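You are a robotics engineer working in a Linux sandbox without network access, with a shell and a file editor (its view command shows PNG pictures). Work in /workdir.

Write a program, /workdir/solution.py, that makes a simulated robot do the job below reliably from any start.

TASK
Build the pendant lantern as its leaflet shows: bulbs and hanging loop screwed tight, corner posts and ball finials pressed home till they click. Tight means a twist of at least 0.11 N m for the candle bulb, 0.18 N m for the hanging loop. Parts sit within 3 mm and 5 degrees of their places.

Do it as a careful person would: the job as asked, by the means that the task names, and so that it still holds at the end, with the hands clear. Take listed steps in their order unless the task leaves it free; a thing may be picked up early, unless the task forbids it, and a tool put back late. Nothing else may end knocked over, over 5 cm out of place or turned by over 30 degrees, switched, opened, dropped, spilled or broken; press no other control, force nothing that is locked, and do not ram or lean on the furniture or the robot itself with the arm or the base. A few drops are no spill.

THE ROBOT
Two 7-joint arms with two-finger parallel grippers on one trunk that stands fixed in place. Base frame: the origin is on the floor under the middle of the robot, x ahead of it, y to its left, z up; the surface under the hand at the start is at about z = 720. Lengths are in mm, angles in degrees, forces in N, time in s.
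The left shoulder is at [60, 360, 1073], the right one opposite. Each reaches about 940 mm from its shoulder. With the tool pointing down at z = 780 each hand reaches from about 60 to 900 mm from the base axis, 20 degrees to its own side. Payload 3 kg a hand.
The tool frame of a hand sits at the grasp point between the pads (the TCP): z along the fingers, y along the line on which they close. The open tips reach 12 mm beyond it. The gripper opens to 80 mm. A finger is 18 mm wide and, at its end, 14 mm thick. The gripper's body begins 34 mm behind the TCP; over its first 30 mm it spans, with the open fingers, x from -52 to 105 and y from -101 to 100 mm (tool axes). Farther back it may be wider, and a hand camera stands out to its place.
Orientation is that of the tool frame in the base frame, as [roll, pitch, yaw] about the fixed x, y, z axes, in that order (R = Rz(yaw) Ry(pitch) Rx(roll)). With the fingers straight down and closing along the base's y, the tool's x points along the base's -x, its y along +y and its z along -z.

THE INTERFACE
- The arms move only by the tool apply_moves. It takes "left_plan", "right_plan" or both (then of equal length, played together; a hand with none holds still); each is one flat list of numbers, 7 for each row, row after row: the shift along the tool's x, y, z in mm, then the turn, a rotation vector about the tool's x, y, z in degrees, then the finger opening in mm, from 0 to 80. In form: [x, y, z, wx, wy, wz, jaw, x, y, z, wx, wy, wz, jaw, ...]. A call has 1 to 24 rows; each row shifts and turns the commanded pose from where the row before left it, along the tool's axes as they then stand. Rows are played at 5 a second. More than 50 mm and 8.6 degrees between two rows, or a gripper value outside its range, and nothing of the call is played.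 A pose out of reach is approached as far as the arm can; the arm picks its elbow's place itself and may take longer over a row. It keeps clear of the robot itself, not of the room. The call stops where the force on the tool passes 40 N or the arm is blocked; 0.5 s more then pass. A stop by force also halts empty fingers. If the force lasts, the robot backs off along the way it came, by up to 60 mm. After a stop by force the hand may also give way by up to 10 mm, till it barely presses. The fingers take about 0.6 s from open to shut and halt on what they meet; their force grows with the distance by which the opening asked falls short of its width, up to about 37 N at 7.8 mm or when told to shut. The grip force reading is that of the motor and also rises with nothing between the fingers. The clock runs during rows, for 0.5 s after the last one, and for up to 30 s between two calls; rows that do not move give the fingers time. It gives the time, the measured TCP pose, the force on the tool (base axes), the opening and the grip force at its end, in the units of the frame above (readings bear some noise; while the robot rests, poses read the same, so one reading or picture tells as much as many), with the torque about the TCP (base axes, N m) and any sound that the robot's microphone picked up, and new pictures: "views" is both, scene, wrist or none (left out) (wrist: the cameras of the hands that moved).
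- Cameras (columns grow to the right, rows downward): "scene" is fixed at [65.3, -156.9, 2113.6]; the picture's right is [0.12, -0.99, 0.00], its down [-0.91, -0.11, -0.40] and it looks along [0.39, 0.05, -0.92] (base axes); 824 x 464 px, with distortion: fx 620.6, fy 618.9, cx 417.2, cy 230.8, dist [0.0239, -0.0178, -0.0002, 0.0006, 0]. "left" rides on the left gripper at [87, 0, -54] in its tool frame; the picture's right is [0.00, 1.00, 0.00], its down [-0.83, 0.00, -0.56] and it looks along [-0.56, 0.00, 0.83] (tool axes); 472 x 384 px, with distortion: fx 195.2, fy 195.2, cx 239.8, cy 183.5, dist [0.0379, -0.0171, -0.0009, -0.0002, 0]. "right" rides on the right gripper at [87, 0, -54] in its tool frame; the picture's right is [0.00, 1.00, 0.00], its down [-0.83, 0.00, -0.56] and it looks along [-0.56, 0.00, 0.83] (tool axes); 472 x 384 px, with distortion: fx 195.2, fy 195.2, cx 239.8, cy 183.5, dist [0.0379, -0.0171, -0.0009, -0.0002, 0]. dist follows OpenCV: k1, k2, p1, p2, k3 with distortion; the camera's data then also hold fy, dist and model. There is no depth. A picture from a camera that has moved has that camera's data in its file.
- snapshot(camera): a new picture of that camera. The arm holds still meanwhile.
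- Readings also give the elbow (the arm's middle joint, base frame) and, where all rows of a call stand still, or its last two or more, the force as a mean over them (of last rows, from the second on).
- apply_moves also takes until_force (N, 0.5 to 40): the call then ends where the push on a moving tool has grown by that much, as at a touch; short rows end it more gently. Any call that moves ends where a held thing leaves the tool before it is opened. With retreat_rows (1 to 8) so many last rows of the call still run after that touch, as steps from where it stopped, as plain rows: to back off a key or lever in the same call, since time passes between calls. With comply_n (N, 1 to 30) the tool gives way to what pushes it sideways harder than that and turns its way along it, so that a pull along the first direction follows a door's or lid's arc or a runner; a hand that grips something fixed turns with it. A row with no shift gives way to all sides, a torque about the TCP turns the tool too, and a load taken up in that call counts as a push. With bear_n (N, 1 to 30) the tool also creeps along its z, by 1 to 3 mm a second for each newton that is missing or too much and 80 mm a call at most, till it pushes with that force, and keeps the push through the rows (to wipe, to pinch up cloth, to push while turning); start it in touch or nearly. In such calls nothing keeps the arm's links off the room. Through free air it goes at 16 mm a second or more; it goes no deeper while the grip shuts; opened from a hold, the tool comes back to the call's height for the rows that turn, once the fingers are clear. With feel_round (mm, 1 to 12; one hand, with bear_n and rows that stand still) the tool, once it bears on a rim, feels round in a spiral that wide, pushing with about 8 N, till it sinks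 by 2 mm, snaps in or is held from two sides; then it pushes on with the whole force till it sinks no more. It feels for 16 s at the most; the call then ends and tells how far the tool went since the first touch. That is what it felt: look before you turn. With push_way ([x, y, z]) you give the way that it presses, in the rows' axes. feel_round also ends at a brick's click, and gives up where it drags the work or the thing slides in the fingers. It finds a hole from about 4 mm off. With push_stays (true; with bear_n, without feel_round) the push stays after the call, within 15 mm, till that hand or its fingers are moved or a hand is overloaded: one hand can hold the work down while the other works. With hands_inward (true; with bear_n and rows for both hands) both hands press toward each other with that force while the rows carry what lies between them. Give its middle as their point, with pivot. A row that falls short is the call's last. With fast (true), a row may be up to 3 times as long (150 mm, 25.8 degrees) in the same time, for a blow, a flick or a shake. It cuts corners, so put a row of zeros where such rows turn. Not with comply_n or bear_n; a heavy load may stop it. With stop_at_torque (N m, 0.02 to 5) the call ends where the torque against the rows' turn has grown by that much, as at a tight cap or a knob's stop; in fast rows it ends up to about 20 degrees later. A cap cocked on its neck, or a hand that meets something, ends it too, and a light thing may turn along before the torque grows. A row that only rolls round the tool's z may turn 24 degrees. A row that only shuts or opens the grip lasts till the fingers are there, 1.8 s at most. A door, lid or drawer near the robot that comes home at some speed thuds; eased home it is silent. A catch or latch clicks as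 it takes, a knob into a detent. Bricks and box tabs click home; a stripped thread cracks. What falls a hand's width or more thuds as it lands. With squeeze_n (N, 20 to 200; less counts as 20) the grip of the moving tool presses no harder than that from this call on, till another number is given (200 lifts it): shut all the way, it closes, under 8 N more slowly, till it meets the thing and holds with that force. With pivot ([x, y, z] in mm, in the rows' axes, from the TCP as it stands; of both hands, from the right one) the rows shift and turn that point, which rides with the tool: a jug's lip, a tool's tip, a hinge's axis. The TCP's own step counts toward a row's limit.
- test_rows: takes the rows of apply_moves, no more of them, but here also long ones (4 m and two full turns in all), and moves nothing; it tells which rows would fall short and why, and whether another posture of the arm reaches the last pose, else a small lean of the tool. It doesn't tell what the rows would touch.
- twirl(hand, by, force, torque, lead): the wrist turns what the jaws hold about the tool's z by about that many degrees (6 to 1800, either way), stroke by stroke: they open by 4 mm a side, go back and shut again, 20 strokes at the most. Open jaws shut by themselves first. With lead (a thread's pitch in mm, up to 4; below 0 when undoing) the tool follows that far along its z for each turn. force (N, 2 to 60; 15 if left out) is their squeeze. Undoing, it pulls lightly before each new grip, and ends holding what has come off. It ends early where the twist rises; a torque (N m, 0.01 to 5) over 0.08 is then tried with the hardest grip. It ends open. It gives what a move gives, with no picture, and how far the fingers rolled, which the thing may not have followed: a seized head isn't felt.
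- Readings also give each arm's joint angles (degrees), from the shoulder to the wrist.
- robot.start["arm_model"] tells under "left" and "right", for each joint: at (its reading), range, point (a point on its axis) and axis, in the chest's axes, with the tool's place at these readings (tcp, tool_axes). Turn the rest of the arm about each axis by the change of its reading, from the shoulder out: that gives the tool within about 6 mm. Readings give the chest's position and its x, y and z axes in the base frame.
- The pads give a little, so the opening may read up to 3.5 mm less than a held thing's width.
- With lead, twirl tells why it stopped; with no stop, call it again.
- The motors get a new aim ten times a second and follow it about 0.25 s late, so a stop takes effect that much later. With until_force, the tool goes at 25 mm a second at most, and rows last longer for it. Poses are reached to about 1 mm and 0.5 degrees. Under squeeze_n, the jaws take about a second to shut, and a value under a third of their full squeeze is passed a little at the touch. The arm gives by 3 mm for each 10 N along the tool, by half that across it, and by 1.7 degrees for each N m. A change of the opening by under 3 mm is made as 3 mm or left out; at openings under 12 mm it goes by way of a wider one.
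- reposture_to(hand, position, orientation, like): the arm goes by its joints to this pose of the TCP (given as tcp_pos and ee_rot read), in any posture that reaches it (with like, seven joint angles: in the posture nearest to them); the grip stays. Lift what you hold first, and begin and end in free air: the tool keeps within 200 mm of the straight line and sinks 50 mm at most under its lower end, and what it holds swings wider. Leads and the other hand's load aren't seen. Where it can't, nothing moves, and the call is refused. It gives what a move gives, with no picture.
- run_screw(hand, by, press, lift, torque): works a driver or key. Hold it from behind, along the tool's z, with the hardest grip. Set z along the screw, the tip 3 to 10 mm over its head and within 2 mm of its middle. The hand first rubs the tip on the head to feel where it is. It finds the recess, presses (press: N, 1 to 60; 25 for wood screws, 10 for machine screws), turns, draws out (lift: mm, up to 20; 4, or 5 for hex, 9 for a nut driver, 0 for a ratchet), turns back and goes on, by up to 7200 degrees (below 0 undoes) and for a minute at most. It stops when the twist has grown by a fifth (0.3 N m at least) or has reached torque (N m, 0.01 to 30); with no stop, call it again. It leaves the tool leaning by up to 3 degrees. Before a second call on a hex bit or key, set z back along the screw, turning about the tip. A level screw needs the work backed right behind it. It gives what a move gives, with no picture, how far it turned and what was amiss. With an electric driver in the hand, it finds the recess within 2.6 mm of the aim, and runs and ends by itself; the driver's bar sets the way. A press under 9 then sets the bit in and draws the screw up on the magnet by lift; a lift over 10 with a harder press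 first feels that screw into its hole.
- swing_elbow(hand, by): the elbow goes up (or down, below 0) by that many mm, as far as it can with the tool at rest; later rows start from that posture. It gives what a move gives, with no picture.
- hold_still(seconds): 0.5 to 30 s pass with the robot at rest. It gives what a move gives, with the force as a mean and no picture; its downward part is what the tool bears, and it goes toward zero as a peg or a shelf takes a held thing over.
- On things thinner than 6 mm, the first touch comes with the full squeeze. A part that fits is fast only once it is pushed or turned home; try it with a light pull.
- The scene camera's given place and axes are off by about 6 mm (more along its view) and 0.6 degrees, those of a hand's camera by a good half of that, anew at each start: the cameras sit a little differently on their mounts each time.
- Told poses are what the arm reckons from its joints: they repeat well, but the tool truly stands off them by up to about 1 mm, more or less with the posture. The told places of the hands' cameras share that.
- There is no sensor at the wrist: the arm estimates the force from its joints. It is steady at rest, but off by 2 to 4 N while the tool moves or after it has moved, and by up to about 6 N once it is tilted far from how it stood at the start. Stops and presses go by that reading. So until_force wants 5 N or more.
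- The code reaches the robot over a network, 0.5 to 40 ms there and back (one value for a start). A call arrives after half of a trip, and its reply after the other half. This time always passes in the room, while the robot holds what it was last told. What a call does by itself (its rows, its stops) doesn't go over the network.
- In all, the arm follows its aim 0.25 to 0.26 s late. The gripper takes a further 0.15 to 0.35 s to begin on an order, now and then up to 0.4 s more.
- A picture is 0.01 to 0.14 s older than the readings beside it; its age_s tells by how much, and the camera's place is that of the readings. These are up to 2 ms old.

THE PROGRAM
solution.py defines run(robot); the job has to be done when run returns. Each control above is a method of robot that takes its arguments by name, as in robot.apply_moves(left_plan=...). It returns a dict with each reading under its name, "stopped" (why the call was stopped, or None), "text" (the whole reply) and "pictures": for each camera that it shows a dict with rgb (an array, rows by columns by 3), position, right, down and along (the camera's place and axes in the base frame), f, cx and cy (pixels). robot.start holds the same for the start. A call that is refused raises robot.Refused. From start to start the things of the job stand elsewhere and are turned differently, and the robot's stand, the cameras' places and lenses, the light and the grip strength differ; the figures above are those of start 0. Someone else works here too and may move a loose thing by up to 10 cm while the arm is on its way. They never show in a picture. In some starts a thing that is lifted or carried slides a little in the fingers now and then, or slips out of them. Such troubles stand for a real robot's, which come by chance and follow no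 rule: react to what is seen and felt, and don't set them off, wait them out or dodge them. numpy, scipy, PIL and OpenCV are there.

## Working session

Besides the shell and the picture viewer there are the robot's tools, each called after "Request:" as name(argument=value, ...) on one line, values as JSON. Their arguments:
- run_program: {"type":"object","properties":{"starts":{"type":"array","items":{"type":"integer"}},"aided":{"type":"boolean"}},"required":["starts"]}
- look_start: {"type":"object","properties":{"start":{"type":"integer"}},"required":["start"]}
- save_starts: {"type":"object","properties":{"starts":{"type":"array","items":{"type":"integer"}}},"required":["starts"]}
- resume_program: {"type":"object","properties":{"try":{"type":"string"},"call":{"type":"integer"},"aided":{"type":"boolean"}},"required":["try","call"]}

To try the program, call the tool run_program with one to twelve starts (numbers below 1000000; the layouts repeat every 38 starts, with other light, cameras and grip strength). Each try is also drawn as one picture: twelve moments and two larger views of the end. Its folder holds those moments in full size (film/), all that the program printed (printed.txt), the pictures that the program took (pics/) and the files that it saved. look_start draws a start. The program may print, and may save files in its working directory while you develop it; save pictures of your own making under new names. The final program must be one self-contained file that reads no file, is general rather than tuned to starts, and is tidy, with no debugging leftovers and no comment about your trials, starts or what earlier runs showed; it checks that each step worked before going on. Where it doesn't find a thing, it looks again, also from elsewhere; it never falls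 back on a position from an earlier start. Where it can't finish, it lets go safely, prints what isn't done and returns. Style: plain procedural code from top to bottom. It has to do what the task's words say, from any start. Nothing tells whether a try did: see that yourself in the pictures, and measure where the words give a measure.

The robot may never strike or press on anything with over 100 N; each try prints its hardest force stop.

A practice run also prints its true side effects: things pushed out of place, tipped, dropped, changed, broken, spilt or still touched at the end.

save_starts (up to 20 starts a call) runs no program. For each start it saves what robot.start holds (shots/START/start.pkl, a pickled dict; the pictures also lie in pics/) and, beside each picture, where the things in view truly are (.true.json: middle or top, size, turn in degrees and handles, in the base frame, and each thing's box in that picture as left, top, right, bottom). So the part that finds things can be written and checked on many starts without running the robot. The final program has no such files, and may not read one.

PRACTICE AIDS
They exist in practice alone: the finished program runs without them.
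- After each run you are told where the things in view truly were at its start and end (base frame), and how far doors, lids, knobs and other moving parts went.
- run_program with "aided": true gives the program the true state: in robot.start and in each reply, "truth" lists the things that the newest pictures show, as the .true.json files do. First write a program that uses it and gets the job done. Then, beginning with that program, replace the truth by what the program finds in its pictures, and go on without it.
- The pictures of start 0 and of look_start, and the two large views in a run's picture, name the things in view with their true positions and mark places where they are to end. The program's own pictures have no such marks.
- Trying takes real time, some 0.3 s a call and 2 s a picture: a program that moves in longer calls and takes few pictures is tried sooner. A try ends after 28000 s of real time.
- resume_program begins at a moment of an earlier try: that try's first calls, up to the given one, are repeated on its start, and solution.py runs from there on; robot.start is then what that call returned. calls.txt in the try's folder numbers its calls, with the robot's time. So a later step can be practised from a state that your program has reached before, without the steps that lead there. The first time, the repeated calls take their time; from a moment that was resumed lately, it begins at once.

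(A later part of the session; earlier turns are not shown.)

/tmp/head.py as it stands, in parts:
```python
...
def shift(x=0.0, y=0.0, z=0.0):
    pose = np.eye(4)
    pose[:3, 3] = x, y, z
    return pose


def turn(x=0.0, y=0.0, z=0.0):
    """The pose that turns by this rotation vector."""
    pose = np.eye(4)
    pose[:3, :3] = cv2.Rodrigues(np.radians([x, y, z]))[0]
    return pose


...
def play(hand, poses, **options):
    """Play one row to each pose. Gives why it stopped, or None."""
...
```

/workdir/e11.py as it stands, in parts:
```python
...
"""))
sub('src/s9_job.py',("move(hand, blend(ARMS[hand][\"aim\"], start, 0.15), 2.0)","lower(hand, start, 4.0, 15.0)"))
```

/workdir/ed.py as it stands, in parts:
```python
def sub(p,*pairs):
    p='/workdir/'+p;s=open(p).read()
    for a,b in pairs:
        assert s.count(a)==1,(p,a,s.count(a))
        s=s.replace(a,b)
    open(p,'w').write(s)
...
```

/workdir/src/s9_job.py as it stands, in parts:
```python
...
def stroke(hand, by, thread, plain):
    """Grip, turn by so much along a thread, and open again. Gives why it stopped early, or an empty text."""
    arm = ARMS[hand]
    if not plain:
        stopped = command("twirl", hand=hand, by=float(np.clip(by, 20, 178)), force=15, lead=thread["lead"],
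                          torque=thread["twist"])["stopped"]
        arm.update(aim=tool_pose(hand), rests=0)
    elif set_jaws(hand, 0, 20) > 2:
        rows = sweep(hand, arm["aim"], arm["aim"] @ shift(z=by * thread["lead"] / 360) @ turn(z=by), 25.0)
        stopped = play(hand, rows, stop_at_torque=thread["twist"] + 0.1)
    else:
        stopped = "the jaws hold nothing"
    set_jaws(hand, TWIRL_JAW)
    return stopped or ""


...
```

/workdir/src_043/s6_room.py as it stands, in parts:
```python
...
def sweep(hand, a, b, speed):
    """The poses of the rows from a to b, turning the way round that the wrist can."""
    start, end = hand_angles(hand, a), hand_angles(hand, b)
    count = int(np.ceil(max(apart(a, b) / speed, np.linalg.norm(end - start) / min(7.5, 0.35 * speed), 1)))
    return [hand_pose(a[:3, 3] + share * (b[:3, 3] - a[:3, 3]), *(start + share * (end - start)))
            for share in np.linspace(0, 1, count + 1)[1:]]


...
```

View /workdir/runs/048_start60/film.png

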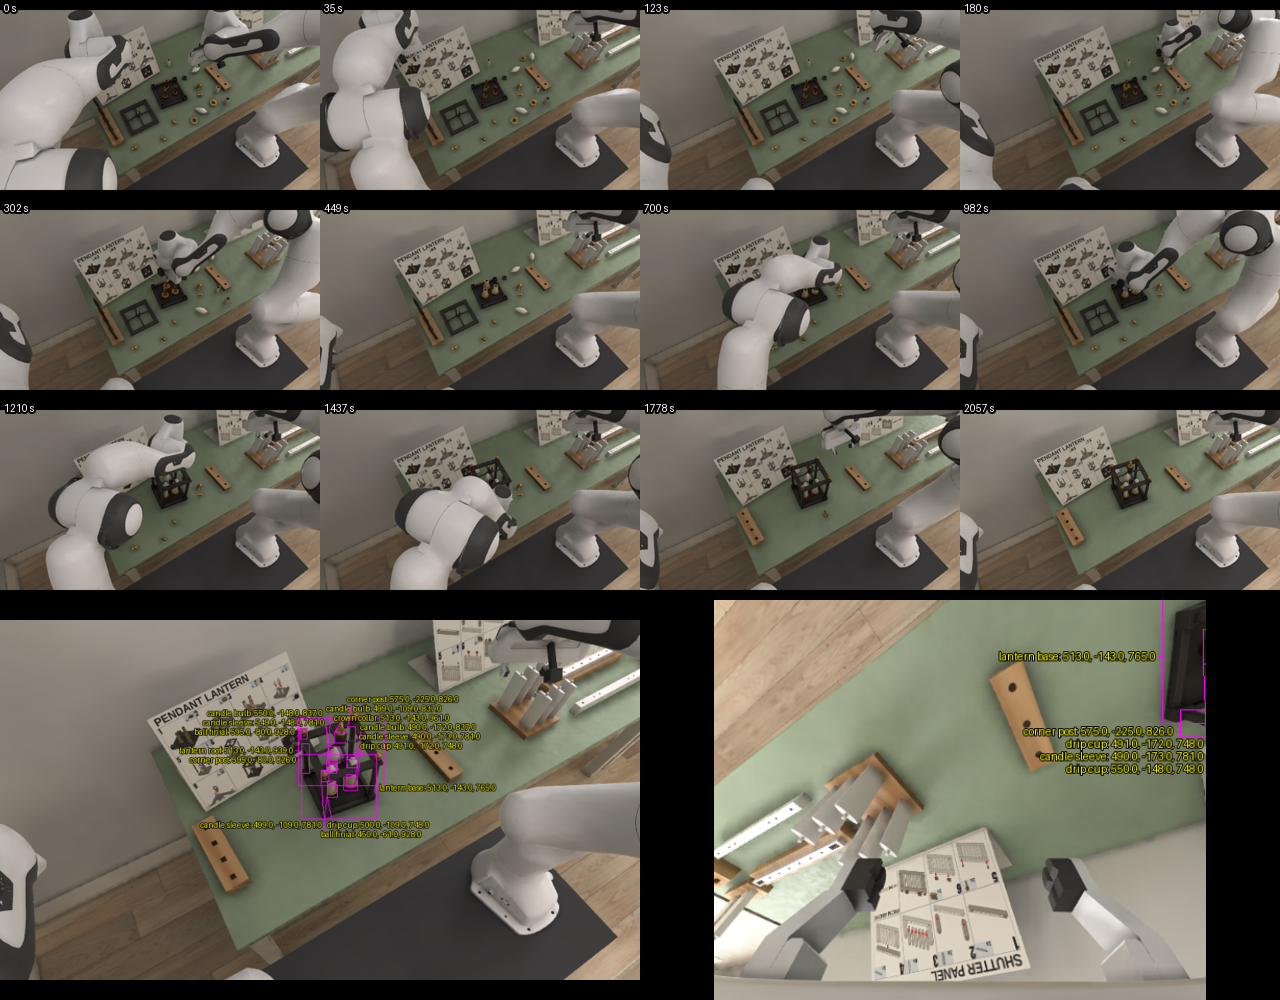

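```bash
cd /workdir; grep -v "^   fit" runs/048_start60/trace.txt | cut -c1-200 | sed -e 's/ q \[[^]]*\]//' | head -150
```

```text
#815 t1684 r 6  [ 508.8 -143.7 1060.8] [57.6 -0.3  0.1] F [ 0.8  2.5 -3.4] w 48.0 0.1  
CHECKPOINT 815 loop
CHECKPOINT 815 screw
#816 t1689 r 21  [ 514.  -141.8 1062.1] [200.7   0.1   0.2] F [ 1.9  2.3 -2.7] w 48.0 0.1  
#817 t1690 r 1  [ 514.  -141.9 1062.2] [200.6   0.1   0.1] F [ 1.9  2.5 -2.7] w 48.0 0.0  
#818 look 0 ['build_in', 'screw_tight', 'square_on']
   SIGHT roof 217 0.99
   SQUARE loop [-3.1 -0.2] 0.58 56.86078456255444 59.165954241177594 255.9186467233867
#819 t1691 r 3  [ 515.1 -143.  1105.2] [190.6   9.6   0.3] F [ 0.6  0.3 -3.2] w 80.0 0.0  
#820 t1692 r 1  [ 515.  -143.1 1105.3] [190.7   9.6   0.3] F [ 0.6  0.3 -3.2] w 80.0 0.0  
#821 look 1 ['screw_tight', 'take_off', 'close_views']
#822 t1695 r 12  [ 514.9 -142.8 1105.7] [110.9   9.8   0.1] F [ 2.8  2.7 -0.7] w 80.0 0.1  
#823 t1696 r 1  [ 515.  -142.8 1105.6] [110.9   9.8   0.1] F [ 2.7  2.6 -0.7] w 80.0 0.1  
#824 look 2 ['screw_tight', 'take_off', 'close_views']
#825 t1699 r 12  [ 514.8 -143.2 1105.4] [30.4 10.   0.1] F [ 4.3  2.4 -0.7] w 80.0 0.0  
#826 t1699 r 1  [ 514.8 -143.3 1105.5] [30.5 10.   0.1] F [ 4.1  2.4 -0.7] w 80.0 0.0  
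#827 look 3 ['screw_tight', 'take_off', 'close_views']
#828 t1702 r 12  [ 515.1 -142.6 1105.7] [-49.4  10.1  -0.1] F [ 1.3 -0.1 -1.9] w 80.0 0.2  
#829 t1703 r 1  [ 515.1 -142.6 1105.7] [-49.3  10.1  -0.1] F [ 1.2  0.  -1.7] w 80.0 0.0  
#830 look 4 ['screw_tight', 'take_off', 'close_views']
PLAN loop left [ 511.6 -143.5  974.9] tilt 12.2 dir -164 yaw 60.0 pick [-121.3    8.9    8.4] to [ 340. -150.  720.] [-0. -0. -0.]
#831 t1723 r 14  [ 380.5 -560.7 1079.6] [-29.9  -0.    0.3] F [ 2.   2.8 -3.6] w 80.0 0.0  
#832 t1725 r reposture_to  [ 380.  -560.3 1079.8] [-30.1  -0.2   0.1] F [ 1.   2.5 -1.8] w 80.0 0.1  
#833 t1730 l 22  [ 503.2 -146.  1062.4] [-121.3    8.9    8.4] F [-1.1  0.5  0.2] w 26.5 0.1  
#834 t1730 l 1  [ 503.2 -145.8 1062.1] [-121.2    8.9    8.4] F [-0.9  0.5  0. ] w 26.5 0.0  
#835 look 5 ['take_off', 'transfer', 'take']
#836 t1732 l 4 {'squeeze_n': 200} [ 503.2 -145.8 1062.1] [-121.2    8.9    8.4] F [-0.8  0.6  0.1] w 26.5 0.1  
#837 t1732 l 1  [ 502.5 -146.7 1054.4] [-121.2    8.9    8.4] F [-1.7  1.5  1. ] w 26.5 0.1  
#838 t1734 l 8 {'until_force': 10.0} [ 502.  -146.4 1017.3] [-121.2    8.9    8.5] F [-1.3  0.2  1. ] w 26.5 0.1  
#839 t1736 l 4 {'squeeze_n': 200} [ 502.1 -146.4 1017.3] [-121.2    8.9    8.5] F [-1.1  0.   0.8] w 6.2 44.4  
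#840 t1738 l 7  [ 502.2 -146.  1062.7] [-121.2    8.8    8.5] F [-0.1  0.2 -1.6] w 6.2 44.9  
#841 t1749 l 24  [ 430.6 -156.4  992.7] [ 0.2  0.2 -0.1] F [-0.1  0.6 -0.8] w 6.2 44.9  
#842 t1752 l 13  [ 340.  -150.2  808.9] [ 0.1  0.1 -0.1] F [-0.3 -0.7 -0.5] w 6.2 45.2  
#843 t1755 l 12 {'until_force': 7.0} [ 340.4 -150.2  763.8] [ 0.1  0.1 -0.1] F [-1.6  1.7  1.2] w 6.2 45.1  
#844 t1756 l 4 {'squeeze_n': 200} [ 340.  -149.8  763.8] [ 0.1  0.1 -0.1] F [-0.9  1.   0.5] w 26.2 0.1  
#845 t1758 l 6  [ 340.  -149.8  809.3] [ 0.1  0.1 -0.1] F [-1.1 -0.3 -0.5] w 26.2 0.0  
SETBACK the loop did not stand square on its thread ['build', 'build_in', 'screw_tight']
#846 t1760 r 4 {'squeeze_n': 200} [ 379.8 -560.  1080. ] [-30.1  -0.3   0.1] F [ 1.8  1.2 -2.5] w 80.0 0.1  
#847 t1761 l 4 {'squeeze_n': 200} [ 340.  -149.8  809. ] [ 0.1  0.1 -0.1] F [-1.2 -0.2 -0.5] w 26.2 0.0  
#848 t1762 l 3  [ 340.2 -149.6  828.9] [ 0.1  0.1 -0.1] F [-1.8 -0.5  0. ] w 26.2 0.0  
#849 t1767 l 23  [ 380.8  560.4 1079.3] [30.   0.2  0. ] F [ 0.2 -0.2  0.7] w 26.2 0.1  
#850 t1769 r 7  [ 479.9 -479.1 1039.9] [-0.1 25.3  0. ] F [ 3.4  2.2 -1.6] w 80.0 0.0  
#851 t1770 r 1  [ 479.8 -479.3 1039.6] [-0.1 25.3  0. ] F [ 3.2  2.2 -1.5] w 80.0 0.1  
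#852 look 6 ['build', 'look_over', 'scan']
#853 t1772 r 7  [ 679.7 -478.9 1040.1] [ 0.2 14.9  0.1] F [1.9 2.2 0. ] w 80.0 0.1  
#854 t1773 r 1  [ 679.5 -479.1 1040.7] [ 0.2 14.8  0.1] F [ 2.6  1.5 -0.3] w 80.0 0.0  
#855 look 7 ['build', 'look_over', 'scan']
#856 t1775 r 7  [ 679.9 -299.7 1040.3] [ 0.2 14.8 -0. ] F [ 2.8  2.1 -0.6] w 80.0 0.0  
#857 t1775 r 1  [ 679.9 -300.2 1040.2] [ 0.2 14.8  0.1] F [ 3.7  1.4 -1.2] w 80.0 0.1  
#858 look 8 ['build', 'look_over', 'scan']
#859 t1777 r 7  [ 479.6 -300.7 1040.7] [ 0.2 24.9  0.1] F [ 3.8  1.7 -1.4] w 80.0 0.0  
#860 t1778 r 1  [ 480.  -300.6 1040.7] [ 0.2 24.9  0.1] F [ 3.8  1.6 -1.4] w 80.0 0.0  
#861 look 9 ['build', 'look_over', 'scan']
#862 t1780 r 7  [ 479.3 -120.3 1040.5] [ 0.1 24.9 -0.1] F [ 3.7  1.7 -0.5] w 80.0 0.2  
#863 t1781 r 1  [ 479.4 -120.7 1040.5] [ 0.1 25.   0. ] F [ 3.8  1.8 -0.4] w 80.0 0.1  
#864 look 10 ['build', 'look_over', 'scan']
#865 t1783 r 7  [ 680.1 -120.7 1039.7] [ 0.1 15.2 -0.2] F [ 1.3  0.8 -1.4] w 80.0 0.1  
#866 t1783 r 1  [ 680.  -120.8 1039.7] [ 0.1 15.1 -0.2] F [ 1.4  1.4 -1.6] w 80.0 0.1  
#867 look 11 ['build', 'look_over', 'scan']
#868 t1787 r 17  [ 379.7 -560.5 1080. ] [-29.8   0.3  -0.1] F [ 2.2  1.4 -3.2] w 80.0 0.1  
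#869 t1789 l 7  [ 479.9  379.6 1038.8] [-0.1 24.9 -0.1] F [-1.2 -0.1  0.5] w 26.2 0.1  
#870 t1791 l 4 {'squeeze_n': 200} [ 480.1  380.  1038.9] [-0.2 25.   0. ] F [ 0.2 -0.7  0.7] w 80.0 0.0  
#871 t1792 l 1  [ 480.1  380.  1038.9] [-0.2 25.   0. ] F [ 0.2 -0.7  0.7] w 80.0 0.0  
#872 look 12 ['build', 'look_over', 'scan']
#873 t1794 l 7  [ 680.5  380.2 1039.2] [-0.2 15.2 -0. ] F [-0.8  0.3  1. ] w 80.0 0.1  
#874 t1794 l 1  [ 680.3  380.2 1039.5] [-0.2 15.1 -0. ] F [-0.8  0.4  1. ] w 80.0 0.1  
#875 look 13 ['build', 'look_over', 'scan']
#876 t1796 l 6  [ 679.8  210.2 1039.6] [-0.2 15.1 -0. ] F [-1.3  0.5  0.6] w 80.0 0.0  
#877 t1797 l 1  [ 679.8  210.  1039.5] [-0.2 15.1 -0. ] F [-1.3  0.4  0.5] w 80.0 0.1  
#878 look 14 ['build', 'look_over', 'scan']
#879 t1799 l 7  [ 480.   210.  1039.6] [ 0.2 24.7  0.2] F [0.  0.1 1.3] w 80.0 0.1  
#880 t1800 l 1  [ 480.2  209.9 1039.4] [ 0.2 24.8  0.2] F [ 0.1 -0.4  1.5] w 80.0 0.0  
#881 look 15 ['build', 'look_over', 'scan']
#882 t1802 l 6  [ 480.2   40.2 1039.9] [ 0.1 25.1  0. ] F [0.7 0.5 0.7] w 80.0 0.1  
#883 t1802 l 1  [ 480.6   40.2 1039.8] [ 0.1 25.1  0. ] F [0.7 0.3 1. ] w 80.0 0.1  
#884 look 16 ['build', 'look_over', 'scan']
#885 t1804 l 7  [ 680.5   40.  1039.3] [-0.1 15.1 -0.1] F [-0.5  0.7 -0.2] w 80.0 0.0  
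#886 t1805 l 1  [ 680.2   39.8 1039.6] [-0.1 15.  -0.1] F [-0.5  0.6  0. ] w 80.0 0.0  
#887 look 17 ['build', 'look_over', 'scan']
CHECKPOINT 887 scanned
CHECKPOINT 887 surveyed
CHECKPOINT 887 loop
PLAN loop left [ 339.5 -149.5  720. ] tilt 0.0 dir -60 yaw 178.0 pick [-2.  0.  0.] to [ 514.3 -143.5  973.5] [-7.5 -0.  -0. ]
#888 t1815 l 22  [ 340.2 -149.8  807.4] [-1.8 -0.3  0.1] F [-2.2  1.  -0.5] w 26.2 0.1  
#889 t1816 l 1  [ 340.2 -149.8  807.5] [-1.8 -0.3  0.1] F [-2.4  1.  -0.5] w 26.2 0.1  
#890 look 18 ['bring', 'transfer', 'take']
#891 t1817 l 4 {'squeeze_n': 200} [ 340.1 -149.8  807.4] [-1.8 -0.3  0.1] F [-2.3  1.  -0.5] w 26.2 0.1  
#892 t1818 l 1  [ 340.1 -150.1  800. ] [-1.2 -0.3  0.1] F [-0.8 -0.1  0.5] w 26.2 0.0  
#893 t1820 l 8 {'until_force': 10.0} [ 340.  -150.   762.9] [-1.3 -0.3  0.1] F [0.4 0.3 1.1] w 26.2 0.1  
#894 t1822 l 4 {'squeeze_n': 200} [ 340.4 -149.3  763. ] [-1.3 -0.1 -0.3] F [-1.2 -0.2  0.5] w 6.2 44.6  
#895 t1826 l 6  [ 375.6 -114.4  807.8] [-1.3  0.1  0.2] F [-0.9  0.  -1.2] w 6.2 45.4  
#896 t1827 l 1  [ 375.6 -114.4  807.8] [-1.3 -0.   0.2] F [-1.   0.2 -1.2] w 6.2 44.8  
#897 look 19 ['bring', 'transfer', 'insert']
#898 t1835 l 24  [ 562.8 -111.9 1052.8] [-7.3 -0.1 -0.4] F [-1.1  0.8 -0.3] w 6.2 45.0  
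#899 t1836 l 4  [ 595.6 -143.1 1052.9] [-7.3 -0.1 -0.4] F [-0.9  1.3  0.2] w 6.2 45.0  
#900 t1837 l 1  [ 595.5 -142.9 1052.9] [-7.2 -0.1 -0.4] F [-1.   1.4  0.1] w 6.2 44.9  
#901 look 20 ['transfer', 'insert', 'check_load']
#902 t1839 l 5  [ 515.  -143.1 1031.8] [-7.7  0.3 -0.2] F [0.1 0.  0.4] w 6.2 44.7  
#903 t1840 l 1  [ 515.2 -143.1 1031.9] [-7.7  0.3 -0.2] F [ 0.1 -0.1  0.4] w 6.2 45.1  
#904 look 21 ['bring', 'transfer', 'insert']
   SIGHT roof 227 0.98
#905 t1841 l 3 {'until_force': 7.0} [ 514.9 -144.1 1025. ] [-7.7  0.2 -0.2] F [-0.2  0.7 -0.7] w 6.2 45.3  
#906 t1842 l 1  [ 514.8 -144.  1024.9] [-7.7  0.3 -0.2] F [-0.3  0.7 -0.7] w 6.2 44.9  
#907 look 22 ['bring', 'transfer', 'insert']
   SIGHT roof 227 0.97
#908 t1842 l 2 {'until_force': 7.0} [ 514.9 -144.  1021.6] [-7.2  0.3 -0.2] F [-0.8  0.5  0.4] w 6.2 45.5  
#909 t1843 l 1 {'until_force': 10.0} [ 514.8 -143.9 1020.1] [-7.2  0.3 -0.2] F [-0.8  0.2 -0.1] w 6.2 45.5  
#910 t1844 l 4 {'until_force': 7.0} [ 515.  -143.6 1015. ] [-7.2  0.2 -0.2] F [-0.1 -0.6  0.3] w 6.2 45.0  
   PECKS loop 1 True
#911 t1846 l 4 {'squeeze_n': 200} [ 515.  -143.6 1015. ] [-7.2  0.2 -0.2] F [ 0.1 -0.8  0.4] w 26.2 0.0  
#912 t1848 l 6  [ 514.5 -143.6 1060. ] [-7.2  0.2 -0.2] F [ 0.4  0.6 -0.3] w 26.2 0.1  
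CHECKPOINT 912 screw
#913 t1850 l 7  [ 513.8 -143.3 1060.9] [37.3  0.1  0.1] F [ 0.  -0.3  0.2] w 48.2 0.2  
#914 t1851 l 1  [ 514.  -143.4 1061.4] [37.2  0.1  0.1] F [ 0.1 -0.4  0.4] w 48.2 0.0  
#915 look 23 ['build_in', 'screw_tight', 'square_on']
   SIGHT roof 223 0.93
   SQUARE loop [-0.8  0.3] 0.88 171.24680970326136 172.5175500170895 254.88739702214673
#916 t1854 l 9 {'until_force': 10.0} [ 514.1 -143.8 1017.3] [37.2  0.1  0.1] F [0.3 0.  0.8] w 48.2 0.0  
#917 t1856 l 7  [ 514.2 -143.6 1018.2] [-8.5  0.   0.1] F [ 0.4 -1.5  1.2] w 48.2 0.1  
#918 t1859 l 4 {'squeeze_n': 20} [ 514.1 -143.5 1018.1] [-8.5 -0.   0.1] F [ 0.5 -1.   1.3] w 6.5 23.2  
#919 t1864 l 24 {'stop_at_torque': 0.4} [ 513.8 -143.8 1017.5] [-188.     0.2   -0.1] F [-0.4  0.9  0.5] w 6.5 23.8  
#920 t1867 l 6 {'stop_at_torque': 0.4} [ 513.6 -143.6 1017.3] [-232.6   -0.1   -0.2] F [-0.2  0.7 -0.6] w 6.5 23.6  
#921 t1870 l 4 {'squeeze_n': 200} [ 513.9 -144.1 1017.9] [-232.7   -0.1   -0.1] F [-1.   0.3  0. ] w 48.0 0.1  
#922 t1875 l 24  [ 514.  -144.3 1017.8] [-59.5   0.1  -0. ] F [-1.   0.7  0.1] w 48.0 0.1  
#923 t1876 l 1  [ 514.1 -144.2 1017.5] [-52.2   0.2  -0. ] F [-1.5  0.9  2. ] w 48.0 0.2  
#924 t1879 l 4 {'squeeze_n': 20} [ 513.9 -143.8 1018.2] [-52.6  -0.1   0.1] F [-0.1  0.2  2.9] w 6.5 28.9  
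#925 t1885 l 24 {'stop_at_torque': 0.4} [ 513.9 -143.6 1017.4] [-225.5    0.1    0.1] F [-1.2 -0.7  0.5] w 6.5 28.8  
#926 t1886 l 1 {'stop_at_torque': 0.4} [ 513.9 -143.6 1017.3] [-232.8    0.1    0.1] F [-0.2  0.  -0.5] w 6.5 27.9  
#927 t1888 l 4 {'squeeze_n': 200} [ 514.1 -143.7 1017.8] [-232.8    0.2    0.1] F [-0.8  0.1  0.5] w 48.0 0.0  
#928 t1894 l 24  [ 513.7 -143.6 1017.4] [-59.2  -0.1  -0.1] F [0.6 0.6 0.5] w 48.0 0.1  
#929 t1894 l 1  [ 513.8 -143.6 1018.5] [-52.6  -0.1  -0.1] F [-0.4  1.2 -1. ] w 48.0 0.1  
#930 t1898 l 4 {'squeeze_n': 20} [ 513.9 -143.5 1018. ] [-52.5  -0.1  -0.1] F [ 0.   1.8 -1.3] w 6.5 26.8  
#931 t1904 l 24 {'stop_at_torque': 0.4} [ 514.1 -143.5 1017.1] [-225.3    0.2   -0.2] F [-1.3 -0.9  0.7] w 6.5 26.7  
#932 t1905 l 1 {'stop_at_torque': 0.4} [ 514.1 -143.5 1017.1] [-232.8    0.2   -0.2] F [-1.8  0.  -1.2] w 6.5 26.3  
#933 t1908 l 4 {'squeeze_n': 200} [ 514.  -143.8 1018. ] [-232.8   -0.2   -0.1] F [0.  0.2 0.2] w 48.0 0.0  
#934 t1913 l 24  [ 514.  -143.8 1017.7] [-59.4  -0.1  -0.1] F [-1.3  0.   0.1] w 48.0 0.0  
#935 t1914 l 1  [ 514.5 -143.5 1017.6] [-52.4  -0.1  -0.1] F [-0.7  1.1 -0.1] w 48.0 0.0  
#936 t1917 l 4 {'squeeze_n': 20} [ 514.2 -144.  1017.7] [-52.3  -0.1  -0.1] F [-0.6  1.2 -0.6] w 6.5 25.5  
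#937 t1923 l 24 {'stop_at_torque': 0.4} [ 513.4 -143.4 1017.1] [-225.2    0.1   -0.3] F [-0.3  0.7 -0.7] w 6.5 25.8  
#938 t1924 l 1 {'stop_at_torque': 0.4} [ 513.4 -143.3 1017.1] [-232.6    0.1   -0.3] F [-1.1  0.4 -2. ] w 6.5 25.3  
#939 t1927 l 4 {'squeeze_n': 200} [ 513.6 -143.5 1017.7] [-232.6    0.1   -0.3] F [-0.4 -1.1  1.5] w 48.0 0.1  
#940 t1932 l 24  [ 513.6 -143.3 1017.3] [-59.6   0.1  -0.1] F [-1.1  0.3  0.5] w 48.0 0.1  
#941 t1933 l 1  [ 514.1 -143.2 1018.3] [-52.5   0.1  -0.1] F [-2.1  1.2  0.6] w 48.0 0.0  
#942 t1936 l 4 {'squeeze_n': 20} [ 514.  -143.2 1018.3] [-52.5   0.1  -0.1] F [-2.2  1.5  0.6] w 6.2 29.4  
#943 t1942 l 24 {'stop_at_torque': 0.4} [ 514.1 -143.6 1017.6] [-225.7   -0.    -0.1] F [-0.8  0.4  0.9] w 6.2 29.8  
#944 t1943 l 1 {'stop_at_torque': 0.4} [ 514.1 -143.6 1017.5] [-232.6   -0.    -0.1] F [-1.6 -1.   1.1] w 6.2 30.0  
#945 t1945 l 4 {'squeeze_n': 200} [ 514.1 -143.6 1017.5] [-232.6   -0.    -0.1] F [-1.3 -0.8  1.1] w 47.8 0.1  
#946 t1950 l 24  [ 513.9 -143.7 1018. ] [-59.5   0.2   0.1] F [-0.9 -0.4 -0.1] w 47.8 0.0  
#947 t1951 l 1  [ 514.  -143.6 1018. ] [-52.5   0.2   0.1] F [-1.4 -0.3  0.9] w 47.8 0.1  
#948 t1954 l 4 {'squeeze_n': 20} [ 514.  -143.6 1018. ] [-52.5   0.2   0.1] F [-1.5 -0.3  1. ] w 6.2 32.3  
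```

```bash
cd /workdir; grep -v "^   fit" runs/048_start60/trace.txt | cut -c1-300 | sed -e 's/ q \[[^]]*\]//' | tail -n +151; cat x4.py; ls runs/048_start60/pics | tail -6
```

```text
#949 t1961 l 24 {'stop_at_torque': 0.4} [ 513.9 -143.4 1017.3] [-225.6    0.2   -0.2] F [-0.9 -1.4  0.5] w 6.2 32.3  
#950 t1962 l 1 {'stop_at_torque': 0.4} [ 513.9 -143.1 1017.3] [-232.8    0.2   -0.2] F [ 0.4 -1.3 -1.8] w 6.2 31.7  
#951 t1964 l 4 {'squeeze_n': 200} [ 514.1 -143.9 1017.5] [-232.8   -0.1    0. ] F [-0.3 -1.1  0.3] w 48.2 0.0  
#952 t1969 l 24  [ 513.5 -143.9 1018.4] [-59.6   0.1   0.3] F [-0.6  0.1 -0.5] w 48.2 0.1  
#953 t1970 l 1  [ 513.7 -143.5 1018. ] [-52.5   0.    0.1] F [-1.2 -0.8  0.5] w 48.2 0.0  
#954 t1974 l 4 {'squeeze_n': 20} [ 513.8 -143.4 1018. ] [-52.6   0.    0.1] F [-1.  -0.9  0.7] w 6.2 41.7  
#955 t1980 l 24 {'stop_at_torque': 0.4} [ 514.  -143.1 1017.3] [-225.3    0.2    0.1] F [ 0.  -0.4 -0.3] w 6.2 41.6  
#956 t1980 l 1 {'stop_at_torque': 0.4} [ 514.2 -142.9 1017.4] [-232.5    0.2    0.1] F [-0.3 -1.5 -3.3] w 6.2 41.9  
#957 t1983 l 4 {'squeeze_n': 200} [ 514.1 -143.6 1017.8] [-232.7    0.2    0. ] F [-0.9 -0.3  0.3] w 48.2 0.0  
#958 t1988 l 24  [ 513.8 -143.9 1018.2] [-59.5   0.    0.1] F [-0.5 -0.5  1.4] w 48.2 0.0  
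#959 t1989 l 1  [ 514.3 -143.7 1017.7] [-52.4  -0.    0.1] F [-1.2  0.7  1. ] w 48.2 0.1  
#960 t1992 l 4 {'squeeze_n': 20} [ 514.  -143.8 1017.6] [-52.4  -0.    0.1] F [-1.   0.7  0.9] w 6.5 25.4  
#961 t1999 l 16 {'stop_at_torque': 0.4} [ 513.5 -143.5 1017.2] [-168.3    0.2    0.2] F [-0.9  0.1  0. ] w 6.5 25.5  
#962 t2002 l 4 {'squeeze_n': 200} [ 513.3 -143.6 1018.2] [-168.3    0.3    0.2] F [ 0.7 -0.6  0.2] w 47.8 0.0  
#963 t2007 l 24  [ 513.7 -143.7 1017.7] [ 4.9  0.  -0.2] F [-1.1 -0.3  1.5] w 47.8 0.1  
#964 t2008 l 1  [ 513.7 -143.8 1017.7] [12.   0.  -0.3] F [-1.   0.   0.4] w 47.8 0.0  
#965 t2029 l twirl {'by': 178.0, 'force': 15, 'lead': 1.5, 'torque': 0.3} [ 514.3 -143.4 1017.4] [-19.6   0.   -0.1] F [-0.9 -0.2 -0.3] w 33.5 0.2 the twist at the wrist rose to the torque asked for {'fingers rolled': 60.0, 'strokes': 2}
#966 t2031 l 4 {'squeeze_n': 200} [ 514.3 -143.4 1017.4] [-19.6   0.   -0.1] F [-0.9 -0.2 -0.4] w 48.5 0.0  
#967 t2032 l 1  [ 514.3 -143.4 1017.4] [-19.6   0.   -0.1] F [-1.  -0.2 -0.3] w 48.5 0.0  
#968 look 24 ['build_in', 'screw_tight', 'square_on']
   SIGHT roof 244 0.97
   SQUARE loop [-0.5  0.8] 0.93 -20.185339859692007 160.4 249.8326131105797
#969 t2032 l 1  [ 513.4 -143.1 1012.9] [-20.2  -0.1  -0.1] F [-0.8  0.5  0.5] w 48.5 0.1  
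#970 t2045 l twirl {'by': 178.0, 'force': 15, 'lead': 1.5, 'torque': 0.3} [ 513.6 -142.9 1013. ] [-26.6  -0.1  -0.1] F [-0.9  0.4  0.7] w 14.0 0.1 the twist at the wrist rose to the torque asked for {'fingers rolled': 2.0, 'strokes': 2}
#971 t2047 l 4 {'squeeze_n': 200} [ 513.6 -142.9 1013.1] [-26.5  -0.1  -0.1] F [-0.8  0.3  0.8] w 48.0 0.0  
#972 t2049 l 6  [ 513.1 -142.4 1058.5] [-26.5  -0.2  -0.1] F [-1.2 -0.3  0.1] w 48.0 0.0  
#973 t2049 l 1  [ 513.1 -142.4 1058.1] [-26.6  -0.1  -0.1] F [-1.2 -0.3  0.2] w 48.0 0.1  
#974 look 25 ['build', 'build_in', 'check_seat']
   SIGHT roof 232 0.94
   SEAT loop [0.2 0.3 0.8] 0.84
#975 t2051 r 4 {'squeeze_n': 200} [ 380.2 -560.2 1079.8] [-29.8   0.3  -0.1] F [ 2.2  0.  -1.4] w 80.0 0.0  
#976 t2052 l 4 {'squeeze_n': 200} [ 513.1 -142.4 1058.1] [-26.6  -0.1  -0.1] F [-1.2 -0.3  0.2] w 48.0 0.1  
#977 t2057 l 22  [ 378.4  559.7 1079.4] [30.2  0.2  0.1] F [-0.9  0.6  1.5] w 48.0 0.1  
import cv2,numpy as np,sys
run=sys.argv[1];I=[]
for n in sys.argv[2:]:
    im=cv2.imread(f'runs/{run}/pics/{n}.png');im=cv2.resize(im[130:330,140:340],None,fx=2,fy=2,interpolation=cv2.INTER_CUBIC);cv2.putText(im,n,(3,15),0,.5,(0,0,255),1);I.append(im)
I+= [0*I[0]]*(-len(I)%4)
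cv2.imwrite('v/a.png',np.vstack([np.hstack(I[i:i+4]) for i in range(0,len(I),4)]))
964_left.json
964_left.png
967_left.json
967_left.png
975_left.json
975_left.png
```

```bash
cd /workdir; python3 - <<'EOF'
from ed import *
sub('src/s9_job.py',('''        rows = sweep(hand, arm["aim"], arm["aim"] @ shift(z=by * thread["lead"] / 360) @ turn(z=by), 25.0)
        stopped = play(hand, rows, stop_at_torque=thread["twist"] + 0.1)
''','''        sunk = arm["aim"] @ shift(z=by * thread["lead"] / 360)
        stopped = play(hand, sweep(hand, sunk, sunk @ turn(z=by), 25.0), stop_at_torque=thread["twist"] + 0.1)
'''))
EOF
cat x6.py; cat m2.py; cat src/s8_plan.py
```

```text
exec(open("m2.py").read());import sys;note=lambda *a:None
from scipy.stats import norm
def risk(rows,load):
    out=[]
    for p in rows:
        m=middle_of(load['kind'],p@load['grip']);h=m[2]-TABLE_Z-8
        E=ROOM['edges'];d=-(E[:,:2]@m[:2]+E[:,2])[[E[:,0].argmin(),E[:,1].argmax()]]
        out.append(norm.cdf(-d/((.42*h+15)/1.1)).sum())
    return np.array(out)
tot=[]
for d in sorted(glob.glob('runs/038_*'))[int(sys.argv[1])::2]:
    run,s=int(d[5:8]),int(d.split('start')[1])
    for n in [int(l.split()[1]) for l in open(d+'/trace.txt') if l.startswith('CHECKPOINT') and l.split()[-1]=='finial'][:4]:
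        st(run,s,n);FAILED.clear()
        try: thing,hand,grip,end=next_carry('finial',open_places('finial'))
        except Exception as e: print('x',e);continue
        pick=tool_for('finial',thing['pose'],grip);q=postures(hand,[pick])[0]
        ARMS[hand].update(aim=pick,load=thing);thing.update(grip=inverse(pick)@thing['pose'],width=17.);LINK['readings']={hand+'_joint angles':q,hand+'_grip_width':17.}
        got=[];play=lambda h,p,**k:got.extend(p)
        t=time.process_time();lift(hand,end);t=time.process_time()-t
        hover=hover_over('finial',end,thing['grip']);res=[]
        for first in (line(pick,shift(z=LIFT)@pick,8),got):
            c=find_way(hand,follow(hand,q,first)[-1],first[-1],hover,hover,17,thing)
            rows=first+[first[-1]]*5+[p for a,b in zip([first[-1]]+c,c) if not np.allclose(a,b) for p in sweep(hand,a,b,25)]
            r=risk(rows,thing);res+=[100*r.mean(),len(rows)]
        tot.append(res);print(d[-2:],n,'in %d->%d goal %d'%tuple(within_table(p[:3,3]) for p in (pick,got[-1],end)),'risk %.1f (%d) -> %.1f (%d)'%tuple(res),'%.1fs'%t,end=' | ')
T=np.array(tot);print('\n',T.mean(0),(T[:,0]*T[:,1]).mean(),(T[:,2]*T[:,3]).mean())
import os,glob;os.environ["OPENBLAS_NUM_THREADS"]="1"
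for f in sorted(glob.glob('/workdir/src/s*.py'))+['/workdir/devlib.py']: exec(compile(open(f).read(),f,'exec'))
class Fake:
    Refused=KeyError
    def __init__(s,n): s.start=pickle.load(open(f'/workdir/shots/{n}/start.pkl','rb'))
def truth(s):
    import json
    d={}
    for f in glob.glob(f'/workdir/shots/{s}/pics/*.true.json'):
        for t in json.load(open(f))['things']: d[(t['name'],tuple(t['centre']))]=t
    return list(d.values())
def state(run,n):
    d=rundir(run);connect(Fake(int(d.split('start')[-1].split('_')[0])%38 if int(d.split('start')[-1].split('_')[0])%38<20 else 0))
    s=pickle.load(open(f'{d}/state_{n}.pkl','rb'))
    THINGS[:] = s['THINGS']; EYES.update(s['EYES']); TINTS.update(s['TINTS']); ARMS.update(s['ARMS']); ROOM.update(s['ROOM'])
    if 'table' in s['ROOM']: ROOM['edges']=ConvexHull(ROOM['table']).equations
    LINK['readings']=s.get('read') or [r for r in records(d+'/pics.pkl') if r['tag']<=n][-1]['read']
def rundir(run): return glob.glob('/workdir/runs/%03d_*'%run)[0] if isinstance(run,int) else '/workdir/runs/'+run
def recs(run,s):
    connect(Fake(s%38 if s%38<20 else 0));return records('/workdir/runs/%03d_start%d/pics.pkl'%(run,s))
def st(run,s,n): state('%03d_start%d'%(run,s),n)
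def at(R,n): return next(i for i,r in enumerate(R) if r['tag']>=n)
def shown(rec,kinds=None,size=480,full=True,things=None):
    v=scene(rec)
    if things is not None: THINGS[:]=things
    items=[(SHAPES[t['kind']],v['tool']@t['grip'] if t is ARMS[v['hand']]['load'] else t['pose']) for t in THINGS if kinds is None or t['kind'] in kinds]
    im=overlay(v,items,size=size,full=full);cv2.putText(im,'#%d'%rec['tag'],(3,15),0,.5,(0,0,255),1);return im


# ---------------------------------------------------------------- planning

MIDDLE = np.zeros((1, 2))
# The leaflet's steps. Heights are those of a part's foot over the table: where it meets what takes it,
# how low the hand brings it, and where it ends. It is gripped so far up its axis, standing and lying.
STEPS = {
    "cup": dict(places=STEMS, mouth=90, low=50, seat=22, standing=[12], lying=[6]),
    "sleeve": dict(places=STEMS, mouth=90, low=34.5, seat=34.2, standing=[45, 52], lying=[45, 35]),
    "bulb": dict(places=STEMS, mouth=90, low=82.5, seat=75.3, standing=[56], lying=[42, 50, 34]),
    "post": dict(places=CORNERS, mouth=30.3, low=10, seat=8.5, standing=[166], lying=[166, 135, 105, 75]),
    "roof": dict(places=MIDDLE, mouth=203.5, low=183.5, seat=183.5, standing=[52], lying=[42]),
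    "finial": dict(places=CORNERS, mouth=203.5, low=196, seat=194, standing=[19], lying=[14]),
    "collar": dict(places=MIDDLE, mouth=254.5, low=235.5, seat=235.5, standing=[12], lying=[6]),
    "loop": dict(places=MIDDLE, mouth=254.5, low=253.5, seat=247.5, standing=[43], lying=[8]),
}
ORDER = list(STEPS)
# How the tool may lean from the axis of a standing and of a lying part, and what that costs.
LEANS = {0: 0, 15: 1.5, 25: 3, 35: 4, 45: 5, -15: 2.5, -25: 4}
SIDE_LEANS = {-45: 0, -35: 1, -55: 1, -70: 2, -90: 1, -110: 2, -130: 3, 90: 1, 75: 1, 65: 2, 105: 2, 120: 2, 135: 3}
HARD = 25.0  # a cost at which a hand has hardly any room
LIFT, PUSH = 45.0, 38.0


def tool_for(kind, pose, grip, floor=TABLE_Z):
    """The tool pose for a grip on a resting thing, raised as far as the finger tips need to clear the floor."""
    tool = pose @ inverse(grip)
    wide = span(kind, grip) / 2 + 22 if abs(tool[2, 1]) > 0.05 else 0
    lowest = carry(tool, list(itertools.product((-9, 9), (-wide, wide), (-7, 12))))[:, 2].min()
    way = UP - tool[2, 1] * tool[:3, 1]
    return shift(*way / max(way[2], 0.1) * max(floor + 1.6 - lowest, 0)) @ tool


def usable(kind, pose, ways):
    """The grips for those of these (cost, tool pose) pairs that come from above and keep the palm off the thing."""
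    own = carry(pose, SKINS[kind])
    floors = [TABLE_Z] + ([own[:, 2].min() + 1] if own[:, 2].min() > TABLE_Z + 4 else [])
    tools = [(cost, tool, tool_for(kind, pose, inverse(tool) @ pose, floor))
             for cost, tool in ways for floor in floors if tool[2, 2] < -0.4]
    return [(cost, inverse(raised) @ pose) for cost, tool, raised in tools
            if apart(tool, raised) * -tool[2, 2] < 9.5 and hand_room(raised, 80, own) > 1]


def grips(kind, pose):
    """The ways to grip a resting thing across its axis: (cost, its pose in the tool frame)."""
    if lies(pose):
        spins, leans, heights = (90, 270), SIDE_LEANS, STEPS[kind]["lying"]
    else:
        spins, leans, heights = range(0, 360, {"post": 90, "loop": 180}.get(kind, 15)), LEANS, STEPS[kind]["standing"]
    return usable(kind, pose, [(cost + 2 * rank, pose @ hand_pose((0, 0, height), spin, lean)) for spin in spins
                               for lean, cost in leans.items() for rank, height in enumerate(heights)])


def rough_grips(kind, pose):
    """These and further grips, good enough for moving a thing aside."""
    ways = []
    if lies(pose):
        along = heading(pose[:3, 2])
        heights = range(15, 166, 15) if kind == "post" else STEPS[kind]["lying"] + {"sleeve": [15]}.get(kind, [])
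        ways += [(carry(pose, height * UP), along, off) for height in heights
                 for off in ([0] if kind == "post" else range(-30, 31, 10))]
        endwise = carry(pose, 7 * UP) + 16.5 * UP if kind == "loop" else middle_of(kind, pose)  # the loop by its nut's faces
        ways += [(endwise, along + 90, off) for off in range(-20, 21, 10)]
        ways += [(endwise + side * turn(z=along)[:3, 1], along + 90, 0) for side in (-4, 4)]
    elif kind == "loop":
        ways += [(carry(pose, STEPS[kind]["standing"][0] * UP), heading(pose[:3, 0]), off) for off in range(-40, 41, 10)]
    tools = [(4 + (abs(lean) + 2 * abs(off) + 4 * abs(roll)) / 10, hand_pose(place, yaw + off + side, lean, roll))
             for place, yaw, off in ways for side in (0, 180) for roll in (0, -14, 14, -26, 26)
             for lean in (-25, -15, 0, 8, 15, 25, 30, 35, 40, 45, 55)]
    return grips(kind, pose) + [(cost, grip) for cost, grip in usable(kind, pose, tools) if span(kind, grip) < 58]


def span(kind, grip):
    """How far the fingers must open to pass a thing in this grip."""
    x, y, z = carry(grip, SKINS[kind]).T
    return 2 * np.abs(y[(np.maximum(np.hypot(x, z), np.abs(x) + z) < 25) & (z < 13)]).max(initial=5)


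def strain(hand, tools, jaws, rise, points):
    """For each tool pose, how tight it is to stand there and to rise from there; infinite where the arm can't."""
    keys = np.column_stack([np.round(tools, 2).reshape(-1, 16), np.round(np.divide(jaws, 4))]) + 0.0
    _, first, again = np.unique(keys, axis=0, return_index=True, return_inverse=True)
    tools, jaws, costs = np.array(tools)[first], np.array(jaws)[first], np.full(len(first), np.inf)
    near = points[np.linalg.norm(points[:, :2] - tools[0, :2, 3], axis=1) < 210]
    rooms = np.array([40.0 * (stretch(hand, tool[:3, 3]) < 910) for tool in tools])
    for up in np.linspace(0, rise, 4):
        for i in np.flatnonzero(rooms > 1):
            rooms[i] = min(rooms[i], hand_room(shift(z=up) @ tools[i], jaws[i], near))
    free = rooms > 1
    if free.any():
        both = np.concatenate([tools[free], shift(z=rise) @ tools[free]])
        joints = postures(hand, both)
        spare = spare_turn(hand, joints, both).reshape(2, -1).min(0)
        arm = arm_room(hand, joints, cKDTree(points)).reshape(2, -1).min(0)
        bent_back = np.maximum(5 - joints[:, 5], 0).reshape(2, -1).max(0)  # the wrist may swing round on its way there
        tight = 15 / rooms[free] + 40 / np.maximum(spare, 1) + 40 / np.maximum(arm, 1) + bent_back / 3
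        costs[free] = np.where((spare > 2) & (arm > 3), tight, np.inf)
    return costs[again.ravel()]


def takes(kind, pose, ways, points):
    """Those of these ways to grip a thing in which a hand can take it up: (cost, hand, grip, opening)."""
    tools, jaws = [pose @ inverse(grip) for _, grip in ways], [span(kind, grip) + 6 for _, grip in ways]
    return [(cost + more, hand, grip, jaw) for hand in HANDS if ways
            for (cost, grip), jaw, more in zip(ways, jaws, strain(hand, tools, jaws, LIFT, points)) if more < np.inf]


def carries(kind, pose, taken, ends, rise, points):
    """The ways to bring a thing, so taken, to one of these poses, the easiest first: (cost, hand, grip, end)."""
    found = []
    for hand in HANDS:
        pairs = [(cost, grip, jaw, end) for cost, which, grip, jaw in taken if which == hand for end in ends]
        if pairs:
            tools = [tool_for(kind, end, grip) if end[2, 3] < TABLE_Z + 25 else end @ inverse(grip)
                     for _, grip, _, end in pairs]
            costs = strain(hand, tools, [pair[2] for pair in pairs], rise, points)
            found += [(cost + more + angle(pose[:3, :3] @ grip[1, :3], end[:3, :3] @ grip[1, :3]) / 200, hand, grip, end)
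                      for (cost, grip, _, end), more in zip(pairs, costs) if more < np.inf]
    return sorted(found, key=lambda way: way[0])


def carries_to_seat(kind, pose, place, points):
    step = STEPS[kind]
    low = the("base")["pose"] @ shift(*place, step["low"])
    ends = [low @ turn(z=degrees) for degrees in range(0, 360, 90 if kind in ("post", "roof") else 15)]
    taken = takes(kind, pose, grips(kind, pose), points)
    return carries(kind, pose, taken, ends, step["mouth"] - step["low"] + 15, points)


def outlook(thing, step):
    """The obstacles that there will be round a thing after a step of the leaflet, or at its own turn."""
    kinds = ORDER[:ORDER.index(step) + 1]
    built = [{"kind": kind, "pose": the("base")["pose"] @ shift(*place, STEPS[kind]["seat"])}
             for kind in kinds for place in seat_order(kind)]
    built = built[:-1] if step == thing["kind"] else built
    return obstacles(built + [other for other in besides(thing) if other["kind"] not in kinds])


def effort(thing, points):
    """How hard it is to take a thing up among these obstacles; infinite where no hand can."""
    kind, pose, least = thing["kind"], thing["pose"], np.inf
    for ways in (grips, rough_grips):
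        if least > HARD:
            least = min([least] + [way[0] for way in takes(kind, pose, ways(kind, pose), points)])
    return least


def seat_order(kind):
    """A step's places, the one farthest from the shoulder nearest to the rack first."""
    return sorted(STEPS[kind]["places"], key=lambda place: -stretch("left", carry(the("base")["pose"], (*place, 0))))


def free_spots(thing):
    """Places on the table with room to set a thing down, the roomy and near ones first."""
    grid = table_grid(20.0, TABLE_Z).reshape(-1, 3)
    radius = 45 if thing["kind"] == "post" else SHAPES[thing["kind"]]["radius"]
    grid = grid[within_table(grid) > radius + 25]
    room = cKDTree(obstacles(besides(thing))[:, :2]).query(grid[:, :2])[0] - radius
    far = np.array([min(stretch(hand, place) for hand in HANDS) for place in grid])
    trip = np.linalg.norm(grid - thing["pose"][:3, 3], axis=1)
    worth = np.minimum(room, 50) - 0.05 * trip - 0.2 * np.maximum(far - 620, 0)
    spots = []
    for i in np.argsort(-worth):
        if room[i] > 8 and len(spots) < 12 and all(np.linalg.norm(grid[i] - spot) > 70 for spot in spots):
            spots.append(grid[i])
    return spots


def resting_places(thing):
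    """Groups of like poses in which a thing can be set down on its way to its place, the handiest first."""
    kind, tree = thing["kind"], cKDTree(obstacles(besides(thing))[:, :2])
    if kind == "post" and not askew(thing):
        stops = [rack["pose"] @ shift(x, 0, RACK_FLOOR) for rack in every("rack") for x in RACK_SLOTS]
        yield from ([stop @ turn(z=degrees) for degrees in range(0, 360, 90)] for stop in stops
                    if all(apart(stop, post["pose"]) > 20 for post in every(kind)))
    for spot, rest in itertools.product(free_spots(thing), ways_to_rest(kind)):
        ends = [shift(*spot[:2]) @ turn(z=degrees) @ rest for degrees in range(0, 360, 45)]
        yield [end for end in ends if tree.query(carry(end, SKINS[kind])[:, :2])[0].min() > 8
               and within_table(carry(end, SKINS[kind])).min() > 0]


def carries_aside(thing, place):
    """Ways to set a thing down where it can be taken to its place from."""
    kind, now = thing["kind"], obstacles(besides(thing))
    later = now if kind == "post" else outlook(thing, kind)
    taken, found = sorted(takes(kind, thing["pose"], rough_grips(kind, thing["pose"]), now), key=lambda way: way[0]), []
    for ends in filter(None, resting_places(thing)):
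        fitting = (way for way in taken if hand_room(tool_for(kind, ends[0], way[2]), way[3], now[:0]) > 1)
        ways = carries(kind, thing["pose"], list(itertools.islice(fitting, 12)), ends, LIFT, now)
        for end in ends:
            way = next((way for way in ways if way[3] is end), None)
            onward = way and carries_to_seat(kind, end, place, later)
            if onward:
                found.append((way[0] + onward[0][0], *way[1:]))
        if len(found) > 5:
            break
    return sorted(found, key=lambda way: way[0])


def tips_behind(own, way):
    """The poses in which the shut fingers stand just behind these points, to push them this way: (cost, tool pose)."""
    across, middle = np.cross(UP, way), (own.min(0) + own.max(0)) / 2
    heights = np.linspace(own[:, 2].min() + 2, own[:, 2].max() - 5, 3)
    sides, yaws, leans = (0, -0.35, 0.35), np.arange(0, 360, 22.5), (0, 30, 45, 58, -20)
    for height, side, yaw, lean in itertools.product(heights, sides, yaws, leans):
        tool = hand_pose(middle + side * np.ptp(own @ across) * across, heading(way) + yaw, lean) @ shift(z=-8)
        tool[2, 3] += height - carry(tool, [(-9, 0, 12), (9, 0, 12)])[:, 2].min()
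        if hand_room(tool, 0, own[:0]) < 2:
            continue
        while hand_room(tool, 0, own) < 2:
            tool = shift(*-2 * way) @ tool
        near = own[np.linalg.norm(own - carry(tool, 8 * UP), axis=1) < 30]
        if all(hand_room(shift(*12 * way + 3 * UP + off * across) @ tool, 0, near) <= 0 for off in (-5, 5)):
            yield (height - TABLE_Z) / 4 + 12 * abs(side) + abs(lean) / 10 + min(yaw % 90, -yaw % 90) / 10, tool


def pushes(own, points, ways, worth):
    """The pushes that slide these points one of these ways, the best first: (cost, hand, from, to).

    worth gives the cost of how things stand after a shift.
    """
    tree, middle, found = cKDTree(points), own.mean(0), []
    for way in ways:
        step, rooms = shift(*PUSH * way), [tree.query(own + share * PUSH * way)[0].min() for share in (0, 0.2, 0.5, 1)]
        if min(rooms) < min(rooms[0] - 1, 5) or within_table(carry(step, middle)) < min(within_table(middle) - 1, 60):
            continue
        later = worth(step)
        tips = tips_behind(own[own[:, 2] < own[:, 2].min() + 28], way) if later < np.inf else []
        strokes = [(later + cost, shift(*-run_up * way) @ tool, step @ tool) for cost, tool in tips for run_up in (0, 20)]
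        for hand in HANDS if strokes else ():
            costs, starts, ends = zip(*strokes)
            costs = (strain(hand, starts, [0] * len(starts), LIFT, np.vstack([points, own]))
                     + strain(hand, ends, [0] * len(ends), 0, np.vstack([points, carry(step, own)])) + costs)
            found += [(cost, hand, start, end) for cost, start, end in zip(costs, starts, ends) if cost < np.inf]
    return (push for push in sorted(found, key=lambda push: push[0])
            if all(hand_room(tool, 0, points) > 1 for tool in line(*push[2:], 8.0)))


def pushes_of(thing):
    """The pushes that slide a thing toward the open."""
    own, points = carry(thing["pose"], SKINS[thing["kind"]]), obstacles(besides(thing))
    tree = cKDTree(points)

    def worth(step):
        room = tree.query(carry(step, own))[0].min()
        return min(effort({**thing, "pose": step @ thing["pose"]}, points), 60 - min(room, 20))

    return pushes(own, points, compass(16), worth)


def pushes_of_lantern(thing):
    """The pushes that slide the lantern square away, so that a thing beside it can be gripped."""
    base = the("base")
    built = [base] + [other for other in THINGS if other["seat"] is not None]
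    own, rest = np.vstack([carry(one["pose"], SKINS[one["kind"]]) for one in built]), obstacles(besides(thing, *built))

    def worth(step):
        near_home = apart(step @ base["pose"], ROOM["home"]) < PUSH + 5
        return effort(thing, np.vstack([rest, carry(step, own)])) if near_home else np.inf

    return pushes(own, obstacles(besides(*built)), compass(4) @ base["pose"][:3, :3].T, worth)
```

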